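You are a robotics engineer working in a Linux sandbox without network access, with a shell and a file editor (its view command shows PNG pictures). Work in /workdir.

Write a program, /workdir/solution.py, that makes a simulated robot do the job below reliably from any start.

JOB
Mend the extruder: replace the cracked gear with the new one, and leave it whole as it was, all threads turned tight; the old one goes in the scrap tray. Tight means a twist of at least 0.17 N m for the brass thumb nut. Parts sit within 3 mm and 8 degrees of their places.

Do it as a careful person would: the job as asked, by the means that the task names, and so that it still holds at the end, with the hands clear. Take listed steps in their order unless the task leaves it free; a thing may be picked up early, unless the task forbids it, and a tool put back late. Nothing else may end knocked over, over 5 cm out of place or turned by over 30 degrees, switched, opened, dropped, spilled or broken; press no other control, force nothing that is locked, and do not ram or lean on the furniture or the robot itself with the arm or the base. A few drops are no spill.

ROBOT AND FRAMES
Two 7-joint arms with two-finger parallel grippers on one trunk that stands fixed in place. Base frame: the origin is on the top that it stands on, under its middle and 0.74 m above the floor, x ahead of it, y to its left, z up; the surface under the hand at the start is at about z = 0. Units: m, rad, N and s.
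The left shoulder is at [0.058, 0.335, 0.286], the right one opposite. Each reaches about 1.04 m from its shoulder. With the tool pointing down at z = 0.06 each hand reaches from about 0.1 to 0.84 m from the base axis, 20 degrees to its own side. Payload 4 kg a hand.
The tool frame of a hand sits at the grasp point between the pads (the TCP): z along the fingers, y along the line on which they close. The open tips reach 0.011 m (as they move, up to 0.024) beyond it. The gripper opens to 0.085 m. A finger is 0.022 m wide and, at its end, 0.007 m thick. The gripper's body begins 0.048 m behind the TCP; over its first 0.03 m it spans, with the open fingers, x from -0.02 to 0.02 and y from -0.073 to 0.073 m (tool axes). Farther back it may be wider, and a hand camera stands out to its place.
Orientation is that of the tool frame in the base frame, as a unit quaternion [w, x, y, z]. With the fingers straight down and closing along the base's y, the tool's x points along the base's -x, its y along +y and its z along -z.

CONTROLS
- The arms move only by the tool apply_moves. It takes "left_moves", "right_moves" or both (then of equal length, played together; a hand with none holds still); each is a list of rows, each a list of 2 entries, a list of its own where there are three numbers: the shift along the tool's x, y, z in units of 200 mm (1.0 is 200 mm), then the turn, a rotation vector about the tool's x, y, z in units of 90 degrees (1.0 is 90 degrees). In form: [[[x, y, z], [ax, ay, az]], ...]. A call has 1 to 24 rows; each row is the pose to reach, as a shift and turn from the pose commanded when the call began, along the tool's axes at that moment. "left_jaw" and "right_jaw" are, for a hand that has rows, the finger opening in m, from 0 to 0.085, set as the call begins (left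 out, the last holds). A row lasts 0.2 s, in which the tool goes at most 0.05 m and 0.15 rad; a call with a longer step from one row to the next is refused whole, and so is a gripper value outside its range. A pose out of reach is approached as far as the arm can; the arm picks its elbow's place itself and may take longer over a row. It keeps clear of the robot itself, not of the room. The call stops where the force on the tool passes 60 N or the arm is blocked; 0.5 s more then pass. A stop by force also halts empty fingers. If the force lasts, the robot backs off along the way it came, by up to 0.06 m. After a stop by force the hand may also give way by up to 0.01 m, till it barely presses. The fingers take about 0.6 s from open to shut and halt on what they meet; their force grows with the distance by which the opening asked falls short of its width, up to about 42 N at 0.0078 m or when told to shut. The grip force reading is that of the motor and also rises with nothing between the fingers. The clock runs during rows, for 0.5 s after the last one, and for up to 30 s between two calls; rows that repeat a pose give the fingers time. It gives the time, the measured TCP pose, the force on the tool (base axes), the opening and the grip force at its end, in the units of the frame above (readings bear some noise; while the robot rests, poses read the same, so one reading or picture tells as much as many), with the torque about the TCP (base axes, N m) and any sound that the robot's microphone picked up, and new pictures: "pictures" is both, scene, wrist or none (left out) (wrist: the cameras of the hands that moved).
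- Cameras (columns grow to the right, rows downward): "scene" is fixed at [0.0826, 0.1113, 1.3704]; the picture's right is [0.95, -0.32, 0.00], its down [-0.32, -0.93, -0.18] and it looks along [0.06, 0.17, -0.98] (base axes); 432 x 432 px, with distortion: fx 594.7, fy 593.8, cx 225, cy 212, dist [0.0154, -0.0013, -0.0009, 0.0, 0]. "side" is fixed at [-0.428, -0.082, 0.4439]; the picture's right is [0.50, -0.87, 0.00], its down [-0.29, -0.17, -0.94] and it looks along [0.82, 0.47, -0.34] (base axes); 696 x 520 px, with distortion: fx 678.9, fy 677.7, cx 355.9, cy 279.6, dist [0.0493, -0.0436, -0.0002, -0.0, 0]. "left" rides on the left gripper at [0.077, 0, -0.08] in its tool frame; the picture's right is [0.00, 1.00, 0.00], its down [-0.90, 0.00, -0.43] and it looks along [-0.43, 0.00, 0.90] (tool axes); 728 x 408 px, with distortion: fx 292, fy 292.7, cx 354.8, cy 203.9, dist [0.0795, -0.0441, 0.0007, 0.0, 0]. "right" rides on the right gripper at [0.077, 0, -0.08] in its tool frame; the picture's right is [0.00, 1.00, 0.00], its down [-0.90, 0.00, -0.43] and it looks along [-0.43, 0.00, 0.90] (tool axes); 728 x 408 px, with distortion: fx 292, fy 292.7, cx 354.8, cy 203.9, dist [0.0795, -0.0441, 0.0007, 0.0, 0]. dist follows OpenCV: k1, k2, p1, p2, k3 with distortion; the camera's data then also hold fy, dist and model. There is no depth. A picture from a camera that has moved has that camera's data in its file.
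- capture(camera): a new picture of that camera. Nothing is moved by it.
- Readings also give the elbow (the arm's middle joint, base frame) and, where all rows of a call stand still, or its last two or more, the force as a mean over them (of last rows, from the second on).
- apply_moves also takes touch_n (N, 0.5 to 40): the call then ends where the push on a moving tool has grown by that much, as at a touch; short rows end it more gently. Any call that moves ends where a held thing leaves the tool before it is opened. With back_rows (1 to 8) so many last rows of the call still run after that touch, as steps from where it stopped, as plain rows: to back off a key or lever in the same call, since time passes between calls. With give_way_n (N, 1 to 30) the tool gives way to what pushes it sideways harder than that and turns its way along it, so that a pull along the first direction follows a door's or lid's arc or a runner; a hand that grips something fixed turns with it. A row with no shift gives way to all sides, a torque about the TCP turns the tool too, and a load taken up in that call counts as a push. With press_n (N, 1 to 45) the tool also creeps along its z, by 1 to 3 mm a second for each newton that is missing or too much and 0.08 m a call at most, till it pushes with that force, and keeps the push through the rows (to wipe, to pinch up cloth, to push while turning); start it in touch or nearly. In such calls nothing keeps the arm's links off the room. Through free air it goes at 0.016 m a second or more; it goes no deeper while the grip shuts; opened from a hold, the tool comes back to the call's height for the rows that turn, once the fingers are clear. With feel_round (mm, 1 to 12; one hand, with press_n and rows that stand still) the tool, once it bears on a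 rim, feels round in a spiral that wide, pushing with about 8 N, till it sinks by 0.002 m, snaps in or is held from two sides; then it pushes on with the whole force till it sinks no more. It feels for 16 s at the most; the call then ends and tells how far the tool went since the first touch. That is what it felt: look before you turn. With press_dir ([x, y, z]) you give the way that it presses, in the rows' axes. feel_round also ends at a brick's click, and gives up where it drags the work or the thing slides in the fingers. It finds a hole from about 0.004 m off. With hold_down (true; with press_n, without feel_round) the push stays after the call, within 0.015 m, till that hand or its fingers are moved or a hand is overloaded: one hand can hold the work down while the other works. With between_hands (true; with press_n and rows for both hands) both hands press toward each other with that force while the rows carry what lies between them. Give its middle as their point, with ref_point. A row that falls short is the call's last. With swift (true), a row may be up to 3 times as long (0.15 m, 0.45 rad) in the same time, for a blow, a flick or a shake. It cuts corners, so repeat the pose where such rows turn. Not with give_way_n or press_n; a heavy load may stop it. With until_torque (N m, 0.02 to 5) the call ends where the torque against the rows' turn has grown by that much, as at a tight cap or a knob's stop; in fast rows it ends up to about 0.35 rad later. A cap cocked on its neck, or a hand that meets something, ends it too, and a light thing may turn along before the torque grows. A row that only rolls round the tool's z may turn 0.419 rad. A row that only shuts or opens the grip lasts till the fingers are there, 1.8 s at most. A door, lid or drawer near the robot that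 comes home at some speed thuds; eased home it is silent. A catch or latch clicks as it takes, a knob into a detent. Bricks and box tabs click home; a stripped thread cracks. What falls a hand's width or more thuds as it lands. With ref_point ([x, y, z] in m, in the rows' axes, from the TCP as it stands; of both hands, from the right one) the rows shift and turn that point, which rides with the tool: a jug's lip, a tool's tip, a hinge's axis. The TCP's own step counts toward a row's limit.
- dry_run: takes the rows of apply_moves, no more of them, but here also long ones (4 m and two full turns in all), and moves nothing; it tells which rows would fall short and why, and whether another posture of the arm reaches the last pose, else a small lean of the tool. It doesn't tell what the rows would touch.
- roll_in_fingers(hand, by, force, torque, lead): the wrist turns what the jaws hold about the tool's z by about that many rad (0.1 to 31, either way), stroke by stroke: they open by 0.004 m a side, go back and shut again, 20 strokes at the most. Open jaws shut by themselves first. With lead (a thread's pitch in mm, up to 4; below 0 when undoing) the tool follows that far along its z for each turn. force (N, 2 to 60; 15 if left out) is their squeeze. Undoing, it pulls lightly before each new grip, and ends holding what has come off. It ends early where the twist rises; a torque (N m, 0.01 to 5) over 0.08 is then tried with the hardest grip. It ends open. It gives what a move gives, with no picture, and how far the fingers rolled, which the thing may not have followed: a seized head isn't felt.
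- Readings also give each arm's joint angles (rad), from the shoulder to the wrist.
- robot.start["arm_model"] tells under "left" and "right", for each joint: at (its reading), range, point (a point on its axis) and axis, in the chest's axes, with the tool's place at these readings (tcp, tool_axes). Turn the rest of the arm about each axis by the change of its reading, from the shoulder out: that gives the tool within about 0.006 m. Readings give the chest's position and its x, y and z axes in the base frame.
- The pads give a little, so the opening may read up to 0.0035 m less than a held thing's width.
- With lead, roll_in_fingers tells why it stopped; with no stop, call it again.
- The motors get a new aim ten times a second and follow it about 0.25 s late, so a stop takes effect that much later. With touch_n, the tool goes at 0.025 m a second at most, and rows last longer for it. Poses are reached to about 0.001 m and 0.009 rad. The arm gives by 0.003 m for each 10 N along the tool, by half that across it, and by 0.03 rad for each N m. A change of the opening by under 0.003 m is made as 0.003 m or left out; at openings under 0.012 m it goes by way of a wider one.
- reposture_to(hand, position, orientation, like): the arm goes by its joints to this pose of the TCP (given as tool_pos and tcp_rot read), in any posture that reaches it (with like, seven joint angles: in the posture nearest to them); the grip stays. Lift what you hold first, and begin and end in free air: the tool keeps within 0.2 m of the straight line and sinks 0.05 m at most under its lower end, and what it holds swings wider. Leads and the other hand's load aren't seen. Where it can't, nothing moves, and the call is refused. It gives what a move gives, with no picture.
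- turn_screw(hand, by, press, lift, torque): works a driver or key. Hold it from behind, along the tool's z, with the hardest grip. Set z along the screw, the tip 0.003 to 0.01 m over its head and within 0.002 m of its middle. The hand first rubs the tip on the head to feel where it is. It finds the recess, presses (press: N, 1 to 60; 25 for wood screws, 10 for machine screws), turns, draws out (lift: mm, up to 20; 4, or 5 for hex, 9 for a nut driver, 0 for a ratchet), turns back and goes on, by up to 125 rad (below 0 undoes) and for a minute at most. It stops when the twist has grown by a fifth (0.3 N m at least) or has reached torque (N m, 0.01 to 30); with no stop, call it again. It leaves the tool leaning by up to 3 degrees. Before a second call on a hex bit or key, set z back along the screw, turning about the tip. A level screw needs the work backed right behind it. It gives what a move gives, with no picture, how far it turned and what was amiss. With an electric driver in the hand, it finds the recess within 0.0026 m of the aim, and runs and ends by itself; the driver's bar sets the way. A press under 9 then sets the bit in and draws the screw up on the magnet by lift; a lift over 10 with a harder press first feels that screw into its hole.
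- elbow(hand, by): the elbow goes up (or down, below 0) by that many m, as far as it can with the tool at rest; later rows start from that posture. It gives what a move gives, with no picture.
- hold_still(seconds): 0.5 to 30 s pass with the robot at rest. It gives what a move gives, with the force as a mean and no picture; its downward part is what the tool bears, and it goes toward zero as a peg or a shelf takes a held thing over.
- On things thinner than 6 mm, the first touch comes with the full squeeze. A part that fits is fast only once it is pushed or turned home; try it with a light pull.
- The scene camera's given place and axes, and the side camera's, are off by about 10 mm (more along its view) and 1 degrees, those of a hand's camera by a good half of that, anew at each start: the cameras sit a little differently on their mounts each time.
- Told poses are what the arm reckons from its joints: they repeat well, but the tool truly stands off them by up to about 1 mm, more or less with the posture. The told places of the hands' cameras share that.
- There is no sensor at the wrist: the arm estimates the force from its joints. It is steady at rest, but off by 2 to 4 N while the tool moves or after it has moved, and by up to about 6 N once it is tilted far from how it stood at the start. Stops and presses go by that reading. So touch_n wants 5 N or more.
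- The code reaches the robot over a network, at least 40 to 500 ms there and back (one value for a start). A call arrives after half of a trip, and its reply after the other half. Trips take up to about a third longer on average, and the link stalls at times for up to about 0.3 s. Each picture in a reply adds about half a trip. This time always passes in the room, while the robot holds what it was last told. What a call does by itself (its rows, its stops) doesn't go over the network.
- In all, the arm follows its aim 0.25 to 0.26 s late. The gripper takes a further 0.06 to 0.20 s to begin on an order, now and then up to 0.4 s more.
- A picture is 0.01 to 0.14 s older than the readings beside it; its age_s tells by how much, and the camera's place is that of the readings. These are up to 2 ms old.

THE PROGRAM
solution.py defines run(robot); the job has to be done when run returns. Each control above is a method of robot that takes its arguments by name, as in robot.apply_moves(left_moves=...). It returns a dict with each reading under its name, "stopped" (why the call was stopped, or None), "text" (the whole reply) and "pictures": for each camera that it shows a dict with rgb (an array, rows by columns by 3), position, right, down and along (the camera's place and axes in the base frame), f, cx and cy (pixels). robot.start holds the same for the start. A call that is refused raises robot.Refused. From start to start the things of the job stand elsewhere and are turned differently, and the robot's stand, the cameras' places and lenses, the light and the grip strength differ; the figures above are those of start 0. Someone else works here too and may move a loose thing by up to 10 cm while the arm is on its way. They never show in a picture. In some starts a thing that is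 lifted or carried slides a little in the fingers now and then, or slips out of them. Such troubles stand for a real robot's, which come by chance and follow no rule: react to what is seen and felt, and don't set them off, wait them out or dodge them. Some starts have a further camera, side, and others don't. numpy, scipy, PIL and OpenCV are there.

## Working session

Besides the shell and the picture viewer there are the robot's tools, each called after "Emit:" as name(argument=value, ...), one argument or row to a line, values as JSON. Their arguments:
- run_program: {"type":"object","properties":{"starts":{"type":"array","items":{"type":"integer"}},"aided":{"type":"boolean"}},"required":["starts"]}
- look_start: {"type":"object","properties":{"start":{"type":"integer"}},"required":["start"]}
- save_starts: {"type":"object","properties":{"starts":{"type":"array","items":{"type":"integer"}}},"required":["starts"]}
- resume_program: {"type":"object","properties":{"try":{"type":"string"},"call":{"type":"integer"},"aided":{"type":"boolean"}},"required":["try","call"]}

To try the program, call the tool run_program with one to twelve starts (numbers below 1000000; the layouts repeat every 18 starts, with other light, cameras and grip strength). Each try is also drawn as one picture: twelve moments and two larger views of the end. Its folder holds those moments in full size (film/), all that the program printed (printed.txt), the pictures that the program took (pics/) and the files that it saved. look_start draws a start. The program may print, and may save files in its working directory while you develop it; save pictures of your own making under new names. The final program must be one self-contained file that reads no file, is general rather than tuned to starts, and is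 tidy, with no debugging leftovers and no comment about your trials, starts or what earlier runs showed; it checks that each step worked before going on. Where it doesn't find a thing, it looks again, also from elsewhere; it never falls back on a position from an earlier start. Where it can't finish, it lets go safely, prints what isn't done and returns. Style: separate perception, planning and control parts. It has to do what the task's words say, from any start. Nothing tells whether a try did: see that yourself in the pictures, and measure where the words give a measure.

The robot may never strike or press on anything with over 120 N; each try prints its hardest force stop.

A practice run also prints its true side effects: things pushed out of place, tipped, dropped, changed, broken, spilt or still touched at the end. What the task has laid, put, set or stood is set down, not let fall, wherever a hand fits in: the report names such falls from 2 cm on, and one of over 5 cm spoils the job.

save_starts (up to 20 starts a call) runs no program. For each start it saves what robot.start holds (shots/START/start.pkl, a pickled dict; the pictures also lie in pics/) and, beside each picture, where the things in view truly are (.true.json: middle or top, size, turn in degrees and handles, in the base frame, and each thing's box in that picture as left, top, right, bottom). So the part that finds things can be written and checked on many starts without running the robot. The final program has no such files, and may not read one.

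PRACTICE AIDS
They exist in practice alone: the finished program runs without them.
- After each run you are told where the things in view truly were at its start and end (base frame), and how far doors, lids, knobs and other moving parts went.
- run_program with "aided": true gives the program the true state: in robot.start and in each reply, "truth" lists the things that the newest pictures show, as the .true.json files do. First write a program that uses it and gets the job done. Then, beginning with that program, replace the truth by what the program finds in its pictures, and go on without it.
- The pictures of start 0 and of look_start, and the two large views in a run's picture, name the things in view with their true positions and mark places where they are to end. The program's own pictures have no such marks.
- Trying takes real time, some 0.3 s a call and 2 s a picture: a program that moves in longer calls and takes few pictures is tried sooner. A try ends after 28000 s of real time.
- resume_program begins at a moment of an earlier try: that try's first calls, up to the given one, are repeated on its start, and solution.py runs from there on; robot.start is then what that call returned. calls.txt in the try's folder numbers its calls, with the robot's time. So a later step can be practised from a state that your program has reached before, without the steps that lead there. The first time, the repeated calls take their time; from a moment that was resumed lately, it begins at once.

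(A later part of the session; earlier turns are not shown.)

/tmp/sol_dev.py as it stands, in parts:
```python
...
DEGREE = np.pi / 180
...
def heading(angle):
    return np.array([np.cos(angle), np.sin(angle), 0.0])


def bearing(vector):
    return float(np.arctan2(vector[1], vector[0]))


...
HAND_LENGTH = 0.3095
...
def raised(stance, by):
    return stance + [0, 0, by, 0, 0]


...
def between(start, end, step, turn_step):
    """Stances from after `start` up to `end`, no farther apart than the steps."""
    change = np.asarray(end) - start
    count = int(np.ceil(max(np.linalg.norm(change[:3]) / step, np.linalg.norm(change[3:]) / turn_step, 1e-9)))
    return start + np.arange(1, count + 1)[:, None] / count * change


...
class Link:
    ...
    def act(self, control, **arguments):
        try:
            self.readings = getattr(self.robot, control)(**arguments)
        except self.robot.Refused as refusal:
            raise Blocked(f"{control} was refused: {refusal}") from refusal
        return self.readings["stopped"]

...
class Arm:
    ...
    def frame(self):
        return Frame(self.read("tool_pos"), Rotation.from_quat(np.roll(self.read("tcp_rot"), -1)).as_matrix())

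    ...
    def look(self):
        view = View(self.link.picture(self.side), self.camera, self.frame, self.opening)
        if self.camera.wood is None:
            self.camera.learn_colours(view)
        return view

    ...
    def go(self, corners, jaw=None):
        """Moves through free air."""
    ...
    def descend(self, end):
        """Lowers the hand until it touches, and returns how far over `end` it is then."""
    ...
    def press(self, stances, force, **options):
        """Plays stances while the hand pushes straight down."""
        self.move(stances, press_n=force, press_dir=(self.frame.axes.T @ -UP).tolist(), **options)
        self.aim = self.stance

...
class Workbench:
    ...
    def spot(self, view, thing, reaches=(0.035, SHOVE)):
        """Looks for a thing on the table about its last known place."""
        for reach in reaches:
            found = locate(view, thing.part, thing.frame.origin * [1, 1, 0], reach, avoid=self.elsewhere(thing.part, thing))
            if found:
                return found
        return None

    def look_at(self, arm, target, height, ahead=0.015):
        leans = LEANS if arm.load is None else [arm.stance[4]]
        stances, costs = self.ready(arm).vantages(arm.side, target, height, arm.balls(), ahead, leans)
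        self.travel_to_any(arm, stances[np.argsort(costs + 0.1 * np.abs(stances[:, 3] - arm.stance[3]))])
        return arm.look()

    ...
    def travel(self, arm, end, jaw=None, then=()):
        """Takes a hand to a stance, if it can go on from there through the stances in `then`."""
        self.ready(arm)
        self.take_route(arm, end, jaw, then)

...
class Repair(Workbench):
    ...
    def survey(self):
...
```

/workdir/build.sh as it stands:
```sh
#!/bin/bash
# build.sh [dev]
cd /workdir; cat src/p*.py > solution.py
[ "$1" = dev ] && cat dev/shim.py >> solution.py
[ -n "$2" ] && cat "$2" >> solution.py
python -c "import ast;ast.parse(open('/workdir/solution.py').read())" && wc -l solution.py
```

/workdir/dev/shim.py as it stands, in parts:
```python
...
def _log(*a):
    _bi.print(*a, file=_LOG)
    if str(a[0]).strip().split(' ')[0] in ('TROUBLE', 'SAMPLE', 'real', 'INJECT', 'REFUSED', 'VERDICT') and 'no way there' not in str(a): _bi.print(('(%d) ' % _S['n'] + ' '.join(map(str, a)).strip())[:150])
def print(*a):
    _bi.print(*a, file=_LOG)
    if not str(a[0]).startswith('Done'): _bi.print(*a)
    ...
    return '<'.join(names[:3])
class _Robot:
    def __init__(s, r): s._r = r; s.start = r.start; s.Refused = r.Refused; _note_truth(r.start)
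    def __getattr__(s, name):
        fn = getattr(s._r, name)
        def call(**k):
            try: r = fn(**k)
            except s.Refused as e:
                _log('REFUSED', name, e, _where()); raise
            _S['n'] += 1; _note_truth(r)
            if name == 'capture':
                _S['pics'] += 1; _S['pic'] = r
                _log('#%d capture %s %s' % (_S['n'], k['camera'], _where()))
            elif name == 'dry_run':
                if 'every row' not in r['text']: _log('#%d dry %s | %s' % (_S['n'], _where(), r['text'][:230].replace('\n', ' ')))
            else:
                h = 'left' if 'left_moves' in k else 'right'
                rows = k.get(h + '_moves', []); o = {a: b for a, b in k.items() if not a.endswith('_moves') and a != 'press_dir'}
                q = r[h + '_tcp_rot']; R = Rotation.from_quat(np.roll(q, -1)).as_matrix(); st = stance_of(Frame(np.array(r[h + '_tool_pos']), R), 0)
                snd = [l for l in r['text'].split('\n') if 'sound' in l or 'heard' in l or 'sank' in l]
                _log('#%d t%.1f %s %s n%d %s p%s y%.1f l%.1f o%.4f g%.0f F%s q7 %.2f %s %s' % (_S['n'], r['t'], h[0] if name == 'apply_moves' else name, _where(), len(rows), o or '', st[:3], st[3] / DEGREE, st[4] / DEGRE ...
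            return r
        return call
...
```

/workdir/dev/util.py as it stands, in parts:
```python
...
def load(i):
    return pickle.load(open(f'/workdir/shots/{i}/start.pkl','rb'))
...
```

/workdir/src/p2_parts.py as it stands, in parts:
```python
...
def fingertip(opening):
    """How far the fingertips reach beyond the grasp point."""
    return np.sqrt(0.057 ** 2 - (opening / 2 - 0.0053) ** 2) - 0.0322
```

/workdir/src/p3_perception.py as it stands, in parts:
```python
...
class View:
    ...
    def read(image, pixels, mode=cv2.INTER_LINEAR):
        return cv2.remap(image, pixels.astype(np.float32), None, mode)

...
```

View /workdir/pics/m1.png

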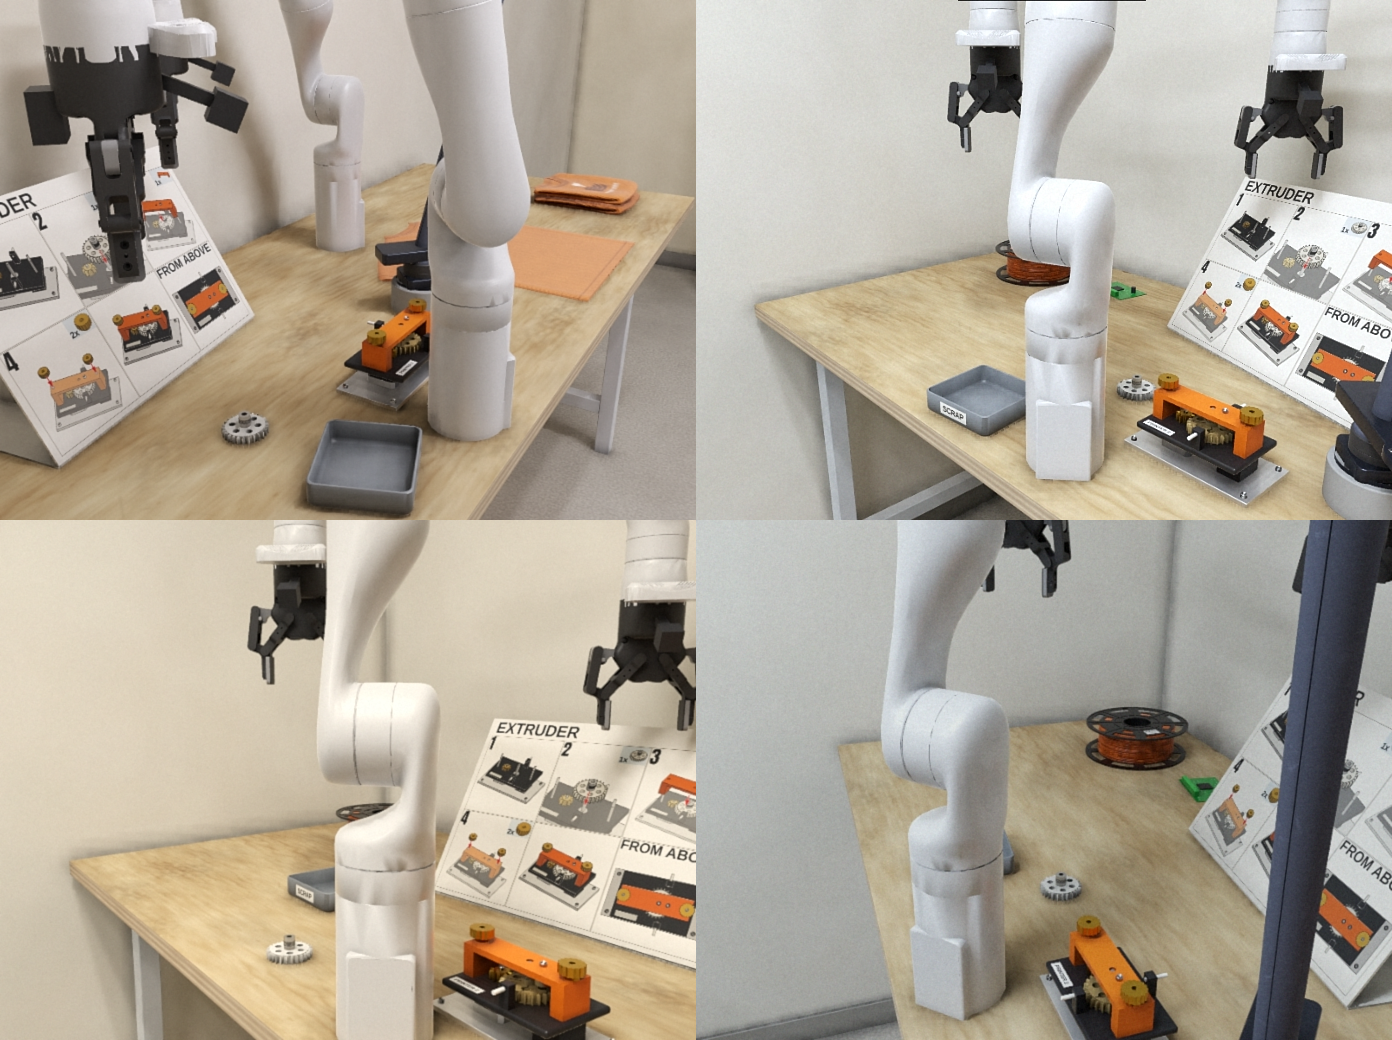

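```bash
cd /workdir && cat > dev/trk.py <<'E'
# trk.py RUN name : true place of a thing through the saved views
import sys,glob,pickle
last=None
for f in sorted(glob.glob('/workdir/runs/%s/v*.pkl'%sys.argv[1])):
    d=pickle.load(open(f,'rb'))
    ts=[(t.get('centre'),t.get('yaw'),t.get('tilt')) for t in d['truth'] or [] if sys.argv[2] in t['name']]
    if ts and ts!=last: print(f[-7:-4],ts); last=ts
E
python dev/trk.py 025_start1 leaflet; python dev/lg.py 025_start1 274 320 | cut -c1-180
```

```text
013 [([0.399, 0.039, 0.133], -124.0, 0)]
307 [([0.411, 0.029, 0.133], -123.0, 0)]
 search thumb nut reach 0.035 score 1.00 [0.2026 0.1881 0. ]
 locate thumb nut 0.71 [0.2027 0.188 0. ] ERR [-0.3 -0. -0. ] yaw 0.0 
#275 t530.1 r go<grasp<fetch n2 p[0.2023 0.1882 0.0545] y74.4 l0.1 o0.0353 g0 F[0.1, -0.9, 0.7] q7 -0.61
#276 t531.9 r descend<close_on<grasp n6 p[0.2023 0.1884 0.0279] y74.9 l-0.1 o0.0353 g0 F[-0.9, 0.0, -0.7] q7 -0.61
#277 t533.2 r set_jaw<close_on<grasp n1 j0.0 p[0.2027 0.1885 0.0282] y74.9 l-0.1 o0.0239 g36 F[-0.9, 0.4, -0.2] q7 -0.61
 take_measured thumb nut 0.63 moved [ 0.2 -0.2 0. ] in hand [-0.7 0.3 28.2] ERR [ 0.8 -0.2 0. ] yaw -0.0 
#279 t534.3 r go<fetch<fetch_for n1 p[0.2022 0.188 0.0678] y74.9 l-0.1 o0.0147 g3 F[-0.5, -0.7, -1.1] q7 -0.58
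 TROUBLE Dropped the thumb nut slipped out of the fingers
#280 t534.7 r set_jaw<empty_hands<recover n1 j0.0 p[0.2026 0.1882 0.0683] y74.9 l-0.1 o0.0000 g26 F[-0.5, -0.6, -1.0] q7 -0.58 STOP row 1: the held thing left the tool
#281 t536.3 r ease_up<empty_hands<recover n5 {'touch_n': 13} p[0.2028 0.1886 0.089 ] y74.9 l-0.2 o0.0000 g27 F[0.0, 0.0, -1.5] q7 -0.56
#283 t540.5 r go<travel<travel_to_any n12 p[0.2163 0.1829 0.1995] y164.4 l-0.1 o0.0000 g27 F[-0.4, -0.4, -0.6] q7 0.97
 search thumb nut reach 0.25 score 1.00 [0.2348 0.1674 0. ]
 search thumb nut reach 0.11 score 0.42 [0.1 0.2052 0.038 ]
#286 t542.6 r go<travel<travel_to_any n2 p[0.2463 0.1636 0.1294] y161.1 l0.2 o0.0000 g27 F[-0.6, -1.1, -0.9] q7 0.89
#289 t546.4 r go<travel<travel_to_any n12 p[0.228 0.1539 0.1301] y71.0 l0.3 o0.0000 g26 F[-0.4, -0.8, 0.2] q7 -0.55
#292 t550.1 r go<travel<travel_to_any n12 p[0.1798 0.1875 0.1309] y-19.1 l-0.1 o0.0000 g27 F[-0.8, -1.1, 1.4] q7 -1.99
 posture thumb nut 0.82 [287, 290, 293] [0.2372 0.1659 0.0065] tilt 175 low -1.4
#295 t558.5 r go<travel<pinch n15 j0.035 p[0.2078 0.1747 0.1132] y96.9 l15.5 o0.0349 g0 F[-0.8, 0.0, 0.3] q7 -0.11
#296 t562.0 r go<travel<pinch n14 j0.035 p[0.2317 0.1633 0.0991] y-154.6 l30.0 o0.0349 g0 F[-1.5, -1.0, 0.4] q7 0.96
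#297 t565.6 r descend<close_on<pinch n15 p[0.2328 0.1643 0.0284] y-154.7 l29.7 o0.0349 g0 F[-1.3, -0.5, 1.4] q7 0.82
#298 t566.4 r set_jaw<close_on<pinch n1 j0.0 p[0.2328 0.1642 0.0284] y-154.8 l29.8 o0.0235 g36 F[-1.2, -0.8, 1.6] q7 0.82
#299 t570.0 r ease_up<pinch<recover n15 {'touch_n': 13} p[0.232 0.1644 0.099 ] y-154.9 l30.0 o0.0235 g36 F[-0.4, -0.1, -1.1] q7 0.96
#301 t573.8 r go<travel<set_down n10 p[0.136 0.0637 0.0667] y-129.3 l-45.0 o0.0235 g36 F[0.8, -1.0, -0.5] q7 2.12
#302 t576.5 r descend<set_down<lay_aside n10 p[0.1339 0.0625 0.0244] y-129.2 l-45.1 o0.0235 g36 F[-1.6, -0.1, 1.0] q7 2.14 STOP row 10: touch
#303 t577.5 r set_jaw<release<set_down n1 j0.0345 p[0.134 0.0626 0.0243] y-129.2 l-45.1 o0.0349 g0 F[-1.1, 0.0, -0.3] q7 2.15
#304 t578.7 r go<set_down<lay_aside n2 p[0.134 0.0632 0.0955] y-129.3 l-45.0 o0.0349 g0 F[-1.0, -0.4, -0.7] q7 2.11
#306 t582.1 r go<travel<travel_to_any n8 p[0.1402 0.0535 0.2003] y-174.8 l0.1 o0.0349 g0 F[-0.6, -0.3, -1.3] q7 1.14
 search thumb nut reach 0.25 score 1.00 [0.1355 0.0568 0. ]
 search thumb nut reach 0.11 score 0.55 [0.0243 0.063 0.038 ]
#309 t584.3 r go<travel<travel_to_any n2 p[0.149 0.0575 0.129 ] y-175.8 l-0.3 o0.0349 g0 F[-0.5, -0.8, 1.6] q7 1.06
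#312 t588.0 r go<travel<travel_to_any n12 p[0.1345 0.0421 0.1304] y94.1 l-0.4 o0.0349 g0 F[-1.4, -0.7, 0.3] q7 -0.26
#315 t592.3 r go<travel<travel_to_any n14 p[0.1189 0.0587 0.1299] y-10.8 l-0.1 o0.0349 g0 F[0.6, -0.3, -0.3] q7 -1.79
 posture thumb nut 0.76 [310, 313, 316] [0.136 0.0569 0.009 ] tilt 6 low 1.4 ERR [-0. -0.1 2. ] yaw -0.0 
#318 t599.5 r go<travel<hover n10 j0.035 p[0.1358 0.0561 0.0979] y64.0 l0.1 o0.0349 g0 F[-1.1, 1.0, -0.9] q7 -0.73
 search thumb nut reach 0.035 score 1.00 [0.1359 0.057 0. ]
 locate thumb nut 0.79 [0.136 0.057 0. ] ERR [0. 0. 0.] yaw -0.0 
#320 t600.9 r go<grasp<fetch n2 p[0.1359 0.0568 0.0532] y64.0 l0.2 o0.0349 g0 F[-1.1, -0.1, 1.1] q7 -0.81
```

```bash
cd /workdir && python - <<'E'
import glob,pickle
for f in sorted(glob.glob('/workdir/runs/025_start1/v*.pkl')):
    d=pickle.load(open(f,'rb'))
    print(f[-7:-4],[t.get('centre') for t in d['truth'] or [] if 'leaf' in t['name']],end='; ')
E
ls runs/025_start1/film; cat dev/t8.py
```

```text
009 []; 013 [[0.399, 0.039, 0.133]]; 016 [[0.399, 0.039, 0.133]]; 019 [[0.399, 0.039, 0.133]]; 022 [[0.399, 0.039, 0.133]]; 025 [[0.399, 0.039, 0.133]]; 028 [[0.399, 0.039, 0.133]]; 068 [[0.399, 0.039, 0.133]]; 078 [[0.399, 0.039, 0.133]]; 110 [[0.399, 0.039, 0.133]]; 120 [[0.399, 0.039, 0.133]]; 126 [[0.399, 0.039, 0.133]]; 134 [[0.399, 0.039, 0.133]]; 137 [[0.399, 0.039, 0.133]]; 141 [[0.399, 0.039, 0.133]]; 145 [[0.399, 0.039, 0.133]]; 153 [[0.399, 0.039, 0.133]]; 156 [[0.399, 0.039, 0.133]]; 160 [[0.399, 0.039, 0.133]]; 164 [[0.399, 0.039, 0.133]]; 170 [[0.399, 0.039, 0.133]]; 173 [[0.399, 0.039, 0.133]]; 177 [[0.399, 0.039, 0.133]]; 181 [[0.399, 0.039, 0.133]]; 189 [[0.399, 0.039, 0.133]]; 193 [[0.399, 0.039, 0.133]]; 197 [[0.399, 0.039, 0.133]]; 203 [[0.399, 0.039, 0.133]]; 206 [[0.399, 0.039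, 0.133]]; 210 [[0.399, 0.039, 0.133]]; 214 [[0.399, 0.039, 0.133]]; 219 [[0.399, 0.039, 0.133]]; 248 [[0.399, 0.039, 0.133]]; 253 [[0.399, 0.039, 0.133]]; 257 [[0.399, 0.039, 0.133]]; 262 [[0.399, 0.039, 0.133]]; 264 [[0.399, 0.039, 0.133]]; 269 [[0.399, 0.039, 0.133]]; 274 [[0.399, 0.039, 0.133]]; 278 [[0.399, 0.039, 0.133]]; 284 []; 287 []; 290 []; 293 []; 307 [[0.411, 0.029, 0.133]]; 310 [[0.411, 0.029, 0.133]]; 313 [[0.411, 0.029, 0.133]]; 316 [[0.411, 0.029, 0.133]]; 319 [[0.411, 0.029, 0.133]]; 323 [[0.411, 0.029, 0.133]]; 327 [[0.411, 0.029, 0.133]]; 332 [[0.411, 0.029, 0.133]]; 369 [[0.411, 0.029, 0.133]]; 374 [[0.411, 0.029, 0.133]]; 378 [[0.411, 0.029, 0.133]]; 383 [[0.411, 0.029, 0.133]]; 385 [[0.411, 0.029, 0.133]]; 390 [[0.411, 0.029, 0.133]]; 00_0s.png
01_29s.png
02_55s.png
03_95s.png
04_136s.png
05_177s.png
06_253s.png
07_314s.png
08_438s.png
09_604s.png
10_673s.png
11_764s.png
from mod import *
run=sys.argv[1]; d=pickle.load(open('/workdir/runs/%s/space.pkl'%run,'rb'))
P=Planner({'left':np.array([.06,.33,.286]),'right':np.array([.06,-.33,.286])})
P.space.air=np.unpackbits(d['air'])[:np.prod(Space.SHAPE)].reshape(Space.SHAPE).astype(bool); P.space.bare=d['bare']; P.space.refresh(P.body)
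ims=[]
for k in (0,5,10,15,20,25):
    im=np.zeros(Space.SHAPE[:2]+(3,),np.uint8); im[P.space.depth[:,:,k]>0]=(120,120,120); im[P.space.depth[:,:,k]>0.04]=(200,200,200)
    if k==0: im[P.space.bare]=(120,170,220)
    im=cv2.resize(im[::-1,::-1],None,fx=3,fy=3,interpolation=cv2.INTER_NEAREST)
    for n,o,y,w in d['things']:
        c=(o-Space.LOW)/0.01; cv2.circle(im,(int((Space.SHAPE[1]-c[1]-.5)*3),int((Space.SHAPE[0]-c[0]-.5)*3)),3,(0,0,255),-1)
    ims.append(im)
sheet(ims,3)
```

```bash
cd /workdir && python - <<'E'
import re,numpy as np
for run in ('025_start1','025_start4','025_start13','025_start16'):
  out=[];last=9
  for l in open('runs/%s/log.txt'%run):
    m=re.match(r'#(\d+) t\S+ r (\S+) .* p\[(.*?)\] y(\S+) l(\S+) .* q7 (\S+)',l)
    if m and abs(float(m[5]))<2:
        p=np.array(m[3].split(),float); f=np.arctan2(p[1]+.33,p[0]-.06); o=(float(m[6])-np.radians(float(m[4]))+f+np.pi)%(2*np.pi)-np.pi
        if abs(o-last)>.1: out.append('%s:%s:%.2f'%(m[1],m[2].split('<')[1] if '<' in m[2] else '',o)); last=o
  print(run,' '.join(out[:200]))
E
```

```text
025_start1 2:survey:0.01 21:travel:0.16 24:travel:0.43 37:wind:-0.43 38:swing:0.42 39:wind:-0.38 40:swing:0.42 41:wind:-0.39 42:swing:0.42 43:wind:-0.39 44:swing:0.43 45:wind:-0.46 46:swing:0.42 47:wind:-0.45 48:swing:0.43 49:wind:-0.38 50:swing:0.41 51:wind:-0.37 52:swing:0.43 53:wind:-0.43 54:swing:0.42 55:wind:-0.43 56:swing:0.42 57:wind:-0.44 58:swing:0.42 59:wind:-0.44 60:swing:0.43 61:wind:-0.42 62:swing:0.42 63:wind:-0.41 64:swing:0.42 65:wind:-0.43 66:swing:0.42 67:wind:-0.43 70:take_off:0.19 80:travel:-0.04 86:swing:0.43 87:wind:-0.87 88:swing:0.41 89:wind:-0.85 90:swing:0.42 91:wind:-0.85 92:swing:0.42 93:wind:-0.87 94:swing:0.42 95:wind:-0.87 96:swing:0.39 97:wind:-0.82 98:swing:0.44 99:wind:-0.82 100:swing:0.41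 101:wind:-0.76 102:swing:0.43 103:wind:-0.78 104:swing:0.44 105:wind:-0.81 106:swing:0.42 107:wind:-0.82 108:swing:0.43 109:wind:-0.81 112:take_off:0.04 163:travel:-0.10 223:swing:-0.87 224:wind:0.41 225:swing:-0.84 226:wind:0.41 227:swing:-0.84 228:wind:0.42 229:swing:-0.87 230:wind:0.41 231:swing:-0.86 232:wind:0.41 233:swing:-0.81 234:wind:0.44 235:swing:-0.82 236:wind:0.44 237:swing:-0.84 238:wind:0.40 239:swing:-0.81 240:wind:0.39 241:swing:-0.81 242:wind:0.40 243:swing:-0.83 244:wind:0.41 245:swing:-0.86 246:wind:0.41 247:swing:-0.66 250:tighten:-0.54 252:swing:-0.68 254:swing:-0.97 255:wind:0.42 256:swing:-0.65 259:tighten:-0.54 261:swing:-0.69 266:tighten:-0.59 268:swing:-0.74 270:swing:-0.60 286:travel:-0.71 289:travel:-0.55 292:travel:-0.31 306:travel:-0.73 312:travel:-0.53 315:travel:-0.18 318:travel:-0.47 321:close_on:-0.57 326:travel:-0.12 336:swing:-0.70 337:wind:0.42 338:swing:-0.38 339:wind:0.42 340:swing:-0.45 341:wind:0.44 342:swing:-0.42 343:wind:0.42 344:swing:-0.46 345:wind:0.42 346:swing:-0.39 347:wind:0.44 348:swing:-0.42 349:wind:0.43 350:swing:-0.44 351:wind:0.43 352:swing:-0.46 353:wind:0.43 354:swing:-0.38 355:wind:0.44 356:swing:-0.42 357:wind:0.43 358:swing:-0.45 359:wind:0.43 360:swing:-0.45 361:wind:0.43 362:swing:-0.38 363:wind:0.42 364:swing:-0.38 365:wind:0.43 366:swing:-0.39 367:wind:0.43 368:swing:-0.33 371:tighten:-0.22 373:swing:-0.54 375:swing:-0.71 376:wind:0.43 377:swing:-0.35 380:tighten:-0.23 382:swing:-0.54 392:screw_on:-0.44 394:retire:-0.33
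025_start4 2:survey:0.00 21:travel:0.18 24:travel:0.42 31:travel:0.29 38:travel:0.41 44:travel:0.19 47:travel:-0.07 67:travel:0.17 70:travel:0.43 83:wind:-0.50 84:swing:0.46 85:wind:-0.49 86:swing:0.46 87:wind:-0.54 88:swing:0.45 89:wind:-0.50 90:swing:0.47 91:wind:-0.53 92:swing:0.46 93:wind:-0.54 94:swing:0.46 95:wind:-0.52 96:swing:0.46 97:wind:-0.52 98:swing:0.45 99:wind:-0.53 100:swing:0.46 101:wind:-0.45 102:swing:0.46 103:wind:-0.48 104:swing:0.47 105:wind:-0.52 106:swing:0.45 107:wind:-0.53 110:take_off:0.12 119:travel:-0.06 125:swing:0.44 126:wind:-0.75 127:swing:0.45 128:wind:-0.74 129:swing:0.46 130:wind:-0.71 131:swing:0.45 132:wind:-0.70 133:swing:0.45 134:wind:-0.77 135:swing:0.45 136:wind:-0.72 137:swing:0.46 138:wind:-0.71 139:swing:0.45 140:wind:-0.72 141:swing:0.44 142:wind:-0.72 143:swing:0.44 144:wind:-0.73 145:swing:0.44 146:wind:-0.72 147:swing:0.43 148:wind:-0.72 151:take_off:0.08 234:travel:-0.20 242:travel:0.05 252:swing:-0.75 253:wind:0.45 254:swing:-0.69 255:wind:0.43 256:swing:-0.69 257:wind:0.45 258:swing:-0.72 259:wind:0.45 260:swing:-0.73 261:wind:0.44 262:swing:-0.74 263:wind:0.45 264:swing:-0.74 265:wind:0.44 266:swing:-0.74 267:wind:0.44 268:swing:-0.76 269:wind:0.44 270:swing:-0.76 271:wind:0.44 272:swing:-0.69 273:wind:0.45 274:swing:-0.72 275:wind:0.46 276:swing:-0.55 281:swing:-0.74 283:swing:-0.87 284:wind:0.44 285:swing:-0.55 290:swing:-0.74 297:swing:-0.88 300:screw_on:-0.75 310:travel:-0.53 320:swing:-0.67 321:wind:0.46 322:swing:-0.48 323:wind:0.44 324:swing:-0.49 325:wind:0.47 326:swing:-0.49 327:wind:0.46 328:swing:-0.54 329:wind:0.46 330:swing:-0.50 331:wind:0.47 332:swing:-0.53 333:wind:0.46 334:swing:-0.55 335:wind:0.46 336:swing:-0.51 337:wind:0.46 338:swing:-0.54 339:wind:0.46 340:swing:-0.50 341:wind:0.47 342:swing:-0.49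 343:wind:0.46 344:swing:-0.53 345:wind:0.46 346:swing:-0.37 351:swing:-0.53 353:swing:-0.68 354:wind:0.46 355:swing:-0.36 360:swing:-0.53 362:swing:-0.69 363:wind:0.46 364:swing:-0.37 369:swing:-0.52 376:swing:-0.66 379:screw_on:-0.55
025_start13 2:survey:0.01 21:travel:0.17 24:travel:0.46 37:wind:-0.45 38:swing:0.45 39:wind:-0.48 40:swing:0.44 41:wind:-0.49 42:swing:0.45 43:wind:-0.45 44:swing:0.45 45:wind:-0.46 46:swing:0.45 47:wind:-0.46 48:swing:0.43 49:wind:-0.44 50:swing:0.45 51:wind:-0.46 52:swing:0.45 53:wind:-0.39 54:swing:0.43 55:wind:-0.48 56:swing:0.45 57:wind:-0.45 58:swing:0.44 59:wind:-0.50 60:swing:0.44 61:wind:-0.40 62:swing:0.44 63:wind:-0.39 64:swing:0.45 65:wind:-0.46 68:take_off:0.16 78:travel:-0.07 84:swing:0.46 85:wind:-0.79 86:swing:0.44 87:wind:-0.78 88:swing:0.47 89:wind:-0.82 90:swing:0.47 91:wind:-0.84 92:swing:0.46 93:wind:-0.84 94:swing:0.45 95:wind:-0.73 96:swing:0.47 97:wind:-0.73 98:swing:0.45 99:wind:-0.74 100:swing:0.47 101:wind:-0.79 102:swing:0.46 103:wind:-0.79 104:swing:0.47 105:wind:-0.79 106:swing:0.46 107:wind:-0.79 110:take_off:0.04 113:travel:-0.14 120:travel:0.04 127:travel:0.22 156:travel:-0.01 176:travel:0.18 184:travel:0.01 192:travel:-0.24 200:travel:-0.02 210:swing:-0.85 211:wind:0.46 212:swing:-0.82 213:wind:0.45 214:swing:-0.79 215:wind:0.47 216:swing:-0.81 217:wind:0.47 218:swing:-0.83 219:wind:0.45 220:swing:-0.75 221:wind:0.45 222:swing:-0.77 223:wind:0.45 224:swing:-0.78 225:wind:0.46 226:swing:-0.77 227:wind:0.47 228:swing:-0.81 229:wind:0.45 230:swing:-0.80 231:wind:0.45 232:swing:-0.80 233:wind:0.45 234:swing:-0.62 237:tighten:-0.48 239:swing:-0.79 241:swing:-0.95 242:wind:0.45 243:swing:-0.61 246:tighten:-0.48 248:swing:-0.79 255:swing:-0.93 258:screw_on:-0.80 260:travel:-0.30 268:travel:-0.54 278:swing:-0.76 279:wind:0.37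 280:swing:-0.45 281:wind:0.44 282:swing:-0.47 283:wind:0.46 284:swing:-0.43 285:wind:0.46 286:swing:-0.46 287:wind:0.44 288:swing:-0.47 289:wind:0.44 290:swing:-0.49 291:wind:0.46 292:swing:-0.45 293:wind:0.45 294:swing:-0.46 295:wind:0.44 296:swing:-0.47 297:wind:0.44 298:swing:-0.49 299:wind:0.45 300:swing:-0.46 301:wind:0.45 302:swing:-0.47 303:wind:0.44 304:swing:-0.49 305:wind:0.44 306:swing:-0.44 307:wind:0.46 308:swing:-0.29 311:tighten:-0.19 313:swing:-0.30 318:tighten:-0.19 320:swing:-0.50 322:swing:-0.35
025_start16 2:survey:0.02 21:travel:0.18 24:travel:0.44 37:wind:-0.72 38:swing:0.46 39:wind:-0.72 40:swing:0.46 41:wind:-0.72 42:swing:0.46 43:wind:-0.72 44:swing:0.46 45:wind:-0.72 46:swing:0.47 47:wind:-0.72 48:swing:0.47 49:wind:-0.71 50:swing:0.47 51:wind:-0.71 52:swing:0.46 53:wind:-0.70 54:swing:0.45 55:wind:-0.71 56:swing:0.47 57:wind:-0.72 58:swing:0.46 59:wind:-0.70 60:swing:0.45 61:wind:-0.70 62:swing:0.46 63:wind:-0.70 64:swing:0.47 65:wind:-0.70 68:take_off:-0.16 71:travel:-0.31 83:come_down:-0.42 84:swing:0.48 85:wind:-0.75 86:swing:0.49 87:wind:-0.80 88:swing:0.49 89:wind:-0.81 90:swing:0.50 91:wind:-0.76 92:swing:0.48 93:wind:-0.80 94:swing:0.50 95:wind:-0.73 96:swing:0.49 97:wind:-0.73 101:swing:0.50 102:wind:-0.73 103:swing:0.52 104:wind:-0.78 105:swing:0.49 106:wind:-0.74 107:swing:0.51 108:wind:-0.79 109:swing:0.52 110:wind:-0.78 113:take_off:0.05 166:put_on:-0.06 183:travel:0.10 189:travel:-0.13 192:travel:-0.38 195:travel:-0.01
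```

```bash
cd /workdir && cat dev/ed.py && python - <<'E'
s=open('dev/shim.py').read()
s=s.replace("h = 'left' if 'left_moves' in k else 'right'","h = k.get('hand') or ('left' if 'left_moves' in k else 'right')")
s=s.replace("F%s q7 %.2f %s %s'","F%s q7 %.2f e%.2f %s %s'").replace("r[h + '_joint angles'][6], (","r[h + '_joint angles'][6], _swing(r, h, R), (")
s=s.replace("class _Robot:","""def _swing(r, h, R):
    sh = np.array([0.06, 0.33 if h == 'left' else -0.33, 0.286]); w = np.array(r[h + '_tool_pos']) - HAND_LENGTH * R[:, 2]
    return (np.array(r[h + '_elbow']) - sh) @ heading(bearing(w - sh) + np.pi / 2)
class _Robot:""")
open('dev/shim.py','w').write(s)
E
cat > /tmp/p.py <<'E'
def run(robot):
    robot=_Robot(robot); r=Repair(robot); r.survey(); arm=r.worker
    r.travel(arm, np.r_[0.2,0.2,0.15,0,0])
    for yaw in (0,120,200,30):
        arm.go([np.r_[0.2,0.2,0.15,yaw*DEGREE,0]])
        for k in range(2):
            e=arm.read('elbow'); t=r.link.readings['t']
            try: r.link.act('elbow',hand=arm.side,by=0.3)
            except Trouble as x: _log('SAMPLE',x); continue
            _bi.print(e,arm.read('elbow'),r.link.readings['t']-t,arm.stance, r.link.readings['stopped'], r.link.readings['text'][:300] if yaw==120 else '')
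    g=r.new_gear
    v=r.look_at(arm,g.frame.origin,0.12); g.frame=r.spot(v,g).frame
    for force in (5,10):
        top=np.r_[g.frame.origin[:2],0.026+fingertip(0),60*DEGREE,0]
        r.travel(arm,raised(top,0.03),0.0)
        _bi.print('gap',arm.descend(raised(top,-0.008)))
        s=arm.stance
        arm.press([s,s,*between(s,s+[0.0,-0.04,0,0,0],0.005,1)],force)
        arm.go([raised(arm.stance,0.06)])
        f=r.spot(arm.look(),g); _bi.print('drag',force,f.frame.origin-g.frame.origin); g.frame=f.frame
E
./build.sh dev /tmp/p.py
```

```text
def sub(s,old,new):
    assert s.count(old)==1,(s.count(old),old); return s.replace(old,new)
def span(s,a,b,new):
    i=s.index(a); j=s.index(b,i) if b else len(s); return s[:i]+new+s[j:]
import glob
class F:
    def __init__(f,k): f.p=glob.glob('/workdir/src/p%s_*.py'%k)[0] if isinstance(k,int) else k; f.s=open(f.p).read()
    def sub(f,a,b): f.s=sub(f.s,a,b); open(f.p,'w').write(f.s); return f
    def span(f,a,b,c): f.s=span(f.s,a,b,c); open(f.p,'w').write(f.s); return f
2380 solution.py
```

Emit:
run_program(
  starts=[1],
  aided=true,
)

```text
start 1: the program ran to its end; ended at 70 s after 59 calls; force stops 0; side effects: none; picture: runs/026_start1/film.png
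truly, at the start (base frame, m): gear middle [0.224, 0.301, 0.013], turned 129.0 degrees; idler bridge middle [0.043, 0.148, 0.055], turned -129.0 degrees; brass thumb nut middle [0.078, 0.192, 0.078], turned -129.0 degrees; brass thumb nut middle [0.007, 0.105, 0.078], turned -129.0 degrees; cracked gear middle [0.038, 0.142, 0.052], turned -129.0 degrees; tray top [0.239, 0.458, 0.004], turned 11.0 degrees; leaflet middle [0.399, 0.039, 0.133], turned -124.0 degrees; scrap tray middle [0.239, 0.458, 0.015], turned 11.0 degrees; orange filament spool middle [0.762, 0.467, 0.032], turned 166.0 degrees
truly, at the end (base frame, m): gear middle [0.225, 0.228, 0.013], turned 129.0 degrees; idler bridge middle [0.043, 0.148, 0.055], turned -129.0 degrees; brass thumb nut middle [0.078, 0.192, 0.078], turned -129.0 degrees; brass thumb nut middle [0.007, 0.105, 0.078], turned -129.0 degrees; cracked gear middle [0.038, 0.142, 0.052], turned -129.0 degrees; tray top [0.239, 0.458, 0.004], turned 11.0 degrees; leaflet middle [0.399, 0.039, 0.133], turned -124.0 degrees; scrap tray middle [0.239, 0.458, 0.015], turned 11.0 degrees; circuit board middle [0.662, 0.278, 0.007], turned -139.0 degrees
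[ 0.0399 -0.0391  0.589 ] [ 0.0819 -0.0557  0.6039] 1.5 [ 0.1995  0.1998  0.1503  0.004  -0.    ] None 
[ 0.0819 -0.0557  0.6039] [ 0.0821 -0.055   0.6041] 0.8999999999999986 [ 0.1996  0.1997  0.15    0.004  -0.    ] None 
[ 0.1649 -0.0769  0.6051] [ 0.1649 -0.0769  0.6051] 1.0 [0.1998 0.2    0.15   2.0926 0.0017] None t: 36.6
left_tool_pos: [0.1568, 0.8, 0.3408]
left_tcp_rot: [0.0, 0.0, 1.0, -0.001]
left_force: [-0.8, -0.6, -1.4]
left_torque: [0.06, -0.11, -0.12]
left_opening: 0.0853
left_gripper_force: 0.0
left_joint angles: [-0.988, 0.44, 0.634, 1.25, -0.255, 1.531, -1.557]
left_elbow: [0.155, 0.486, 0.6652]
ri
[ 0.1649 -0.0769  0.6051] [ 0.1649 -0.0769  0.6051] 0.8999999999999986 [0.1999 0.2    0.1501 2.0926 0.0017] None t: 37.5
left_tool_pos: [0.1568, 0.8001, 0.3408]
left_tcp_rot: [0.0, 0.0, 1.0, -0.001]
left_force: [-0.9, -0.6, -1.3]
left_torque: [0.07, -0.12, -0.13]
left_opening: 0.0853
left_gripper_force: 0.1
left_joint angles: [-0.988, 0.44, 0.634, 1.25, -0.255, 1.531, -1.557]
left_elbow: [0.155, 0.486, 0.6652]
[ 0.219  -0.0868  0.5899] [ 0.1631 -0.077   0.606 ] 1.6000000000000014 [0.2003 0.2002 0.1496 3.4933 0.0027] None 
[ 0.1631 -0.077   0.606 ] [ 0.1631 -0.077   0.606 ] 0.8999999999999986 [0.2003 0.2002 0.1493 3.4933 0.0027] None 
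[ 0.0528 -0.0421  0.593 ] [ 0.1299 -0.0672  0.607 ] 1.8999999999999986 [0.2002 0.2003 0.1507 0.5258 0.0044] None 
[ 0.1299 -0.0672  0.607 ] [ 0.129  -0.0672  0.6069] 0.8999999999999986 [0.2002 0.2001 0.1504 0.5258 0.0044] None 
gap 0.006846938408575705
drag 5 [ 0.0004 -0.0378  0.    ]
gap 0.006946938408575708
drag 10 [-0.     -0.0358  0.    ]
```

```bash
cd /workdir && python dev/lg.py 026_start1 1 59 | grep '^#' | sed -E 's/ o0.* q7/ q7/' | cut -c1-150
```

```text
#1 t0.8 l go<survey n1 p[0.4373 0.6119 0.341 ] y-180.0 l0.1 q7 -2.34 e-0.04
#2 t1.6 r go<survey n1 p[0.3702 0.0687 0.3773] y179.9 l-0.0 q7 2.24 e-0.00
#5 t6.0 l go<retire<ready n9 p[0.1567 0.7993 0.341 ] y-180.0 l-0.0 q7 -1.55 e-0.06
#8 t9.0 r go<travel<travel_to_any n9 p[0.033 0.1296 0.3408] y-175.0 l0.3 q7 1.55 e-0.02
#12 t11.8 r go<travel<travel_to_any n4 p[0.0583 0.1476 0.2158] y-177.6 l-0.5 q7 1.57 e-0.02
#15 t13.5 r go<travel<travel_to_any n2 p[0.0659 0.1143 0.1458] y-173.9 l0.2 q7 1.60 e-0.03
#18 t15.3 r go<travel<travel_to_any n3 p[0.131 0.1835 0.146 ] y178.2 l-0.2 q7 1.63 e-0.02
#21 t18.7 r go<travel<travel_to_any n11 p[0.0441 0.1308 0.1658] y91.9 l-0.4 q7 0.15 e0.03
#24 t22.3 r go<travel<travel_to_any n12 p[0.0586 0.1358 0.1458] y-1.9 l-0.2 q7 -1.19 e0.10
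#27 t23.8 r go<travel<travel_to_any n1 p[0.0237 0.1566 0.1457] y-8.4 l-0.4 q7 -1.38 e0.10
#30 t28.8 r go<travel n5 p[0.2009 0.2002 0.1493] y-0.3 l0.5 q7 -0.96 e0.09
#31 t29.6 r go n1 p[0.1994 0.1998 0.1501] y0.2 l-0.0 q7 -0.95 e0.09
#32 t31.1 elbow n0 {'hand': 'right', 'by': 0.3} p[0.1995 0.1998 0.1503] y0.2 l-0.0 q7 -1.11 e0.05
#33 t32.0 elbow n0 {'hand': 'right', 'by': 0.3} p[0.1996 0.1997 0.15 ] y0.2 l-0.0 q7 -1.11 e0.05
#34 t35.6 r go n15 p[0.1996 0.2003 0.1501] y120.1 l0.0 q7 0.67 e-0.04
#35 t36.6 elbow n0 {'hand': 'right', 'by': 0.3} p[0.1998 0.2 0.15 ] y119.9 l0.1 q7 0.67 e-0.04
#36 t37.5 elbow n0 {'hand': 'right', 'by': 0.3} p[0.1999 0.2 0.1501] y119.9 l0.1 q7 0.67 e-0.04
#37 t40.1 r go n10 p[0.2004 0.2004 0.1502] y-159.6 l0.2 q7 1.88 e-0.09
#38 t41.7 elbow n0 {'hand': 'right', 'by': 0.3} p[0.2003 0.2002 0.1496] y-159.9 l0.2 q7 2.08 e-0.03
#39 t42.6 elbow n0 {'hand': 'right', 'by': 0.3} p[0.2003 0.2002 0.1493] y-159.9 l0.2 q7 2.08 e-0.03
#40 t47.7 r go n22 p[0.1997 0.2001 0.1502] y29.9 l0.1 q7 -0.48 e0.08
#41 t49.6 elbow n0 {'hand': 'right', 'by': 0.3} p[0.2002 0.2003 0.1507] y30.1 l0.3 q7 -0.76 e-0.00
#42 t50.5 elbow n0 {'hand': 'right', 'by': 0.3} p[0.2002 0.2001 0.1504] y30.1 l0.3 q7 -0.76 e0.00
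#44 t52.2 r go<travel<travel_to_any n3 p[0.2089 0.2951 0.1196] y30.1 l0.1 q7 -0.79 e0.00
#47 t54.3 r go<travel n4 j0.0 p[0.2239 0.2999 0.0812] y60.7 l-0.1 q7 -0.29 e-0.02
#48 t56.6 r descend n8 p[0.2238 0.3004 0.0494] y60.0 l-0.0 q7 -0.30 e-0.02 STOP row 8: touch
#49 t59.2 r press n10 {'press_n': 5} p[0.2241 0.2623 0.0495] y60.0 l-0.5 q7 -0.30 e-0.02
#50 t60.2 r go n2 p[0.2238 0.2617 0.1063] y60.0 l-0.1 q7 -0.29 e-0.02
#51 t61.1 r go n1 p[0.2239 0.2618 0.1091] y60.0 l-0.6 q7 -0.30 e-0.02
#54 t62.5 r go<travel n1 j0.0 p[0.2245 0.2631 0.08 ] y59.9 l-0.1 q7 -0.29 e-0.02
#55 t64.8 r descend n8 p[0.2247 0.2623 0.0495] y60.0 l-0.0 q7 -0.30 e-0.02 STOP row 8: touch
#56 t67.7 r press n11 {'press_n': 10} p[0.2251 0.2269 0.0494] y60.0 l-0.8 q7 -0.29 e-0.02
#57 t68.7 r go n2 p[0.2253 0.2236 0.102 ] y60.0 l0.2 q7 -0.28 e-0.02
#58 t69.5 r go n1 p[0.2249 0.2263 0.1091] y59.9 l-0.7 q7 -0.29 e-0.02
```

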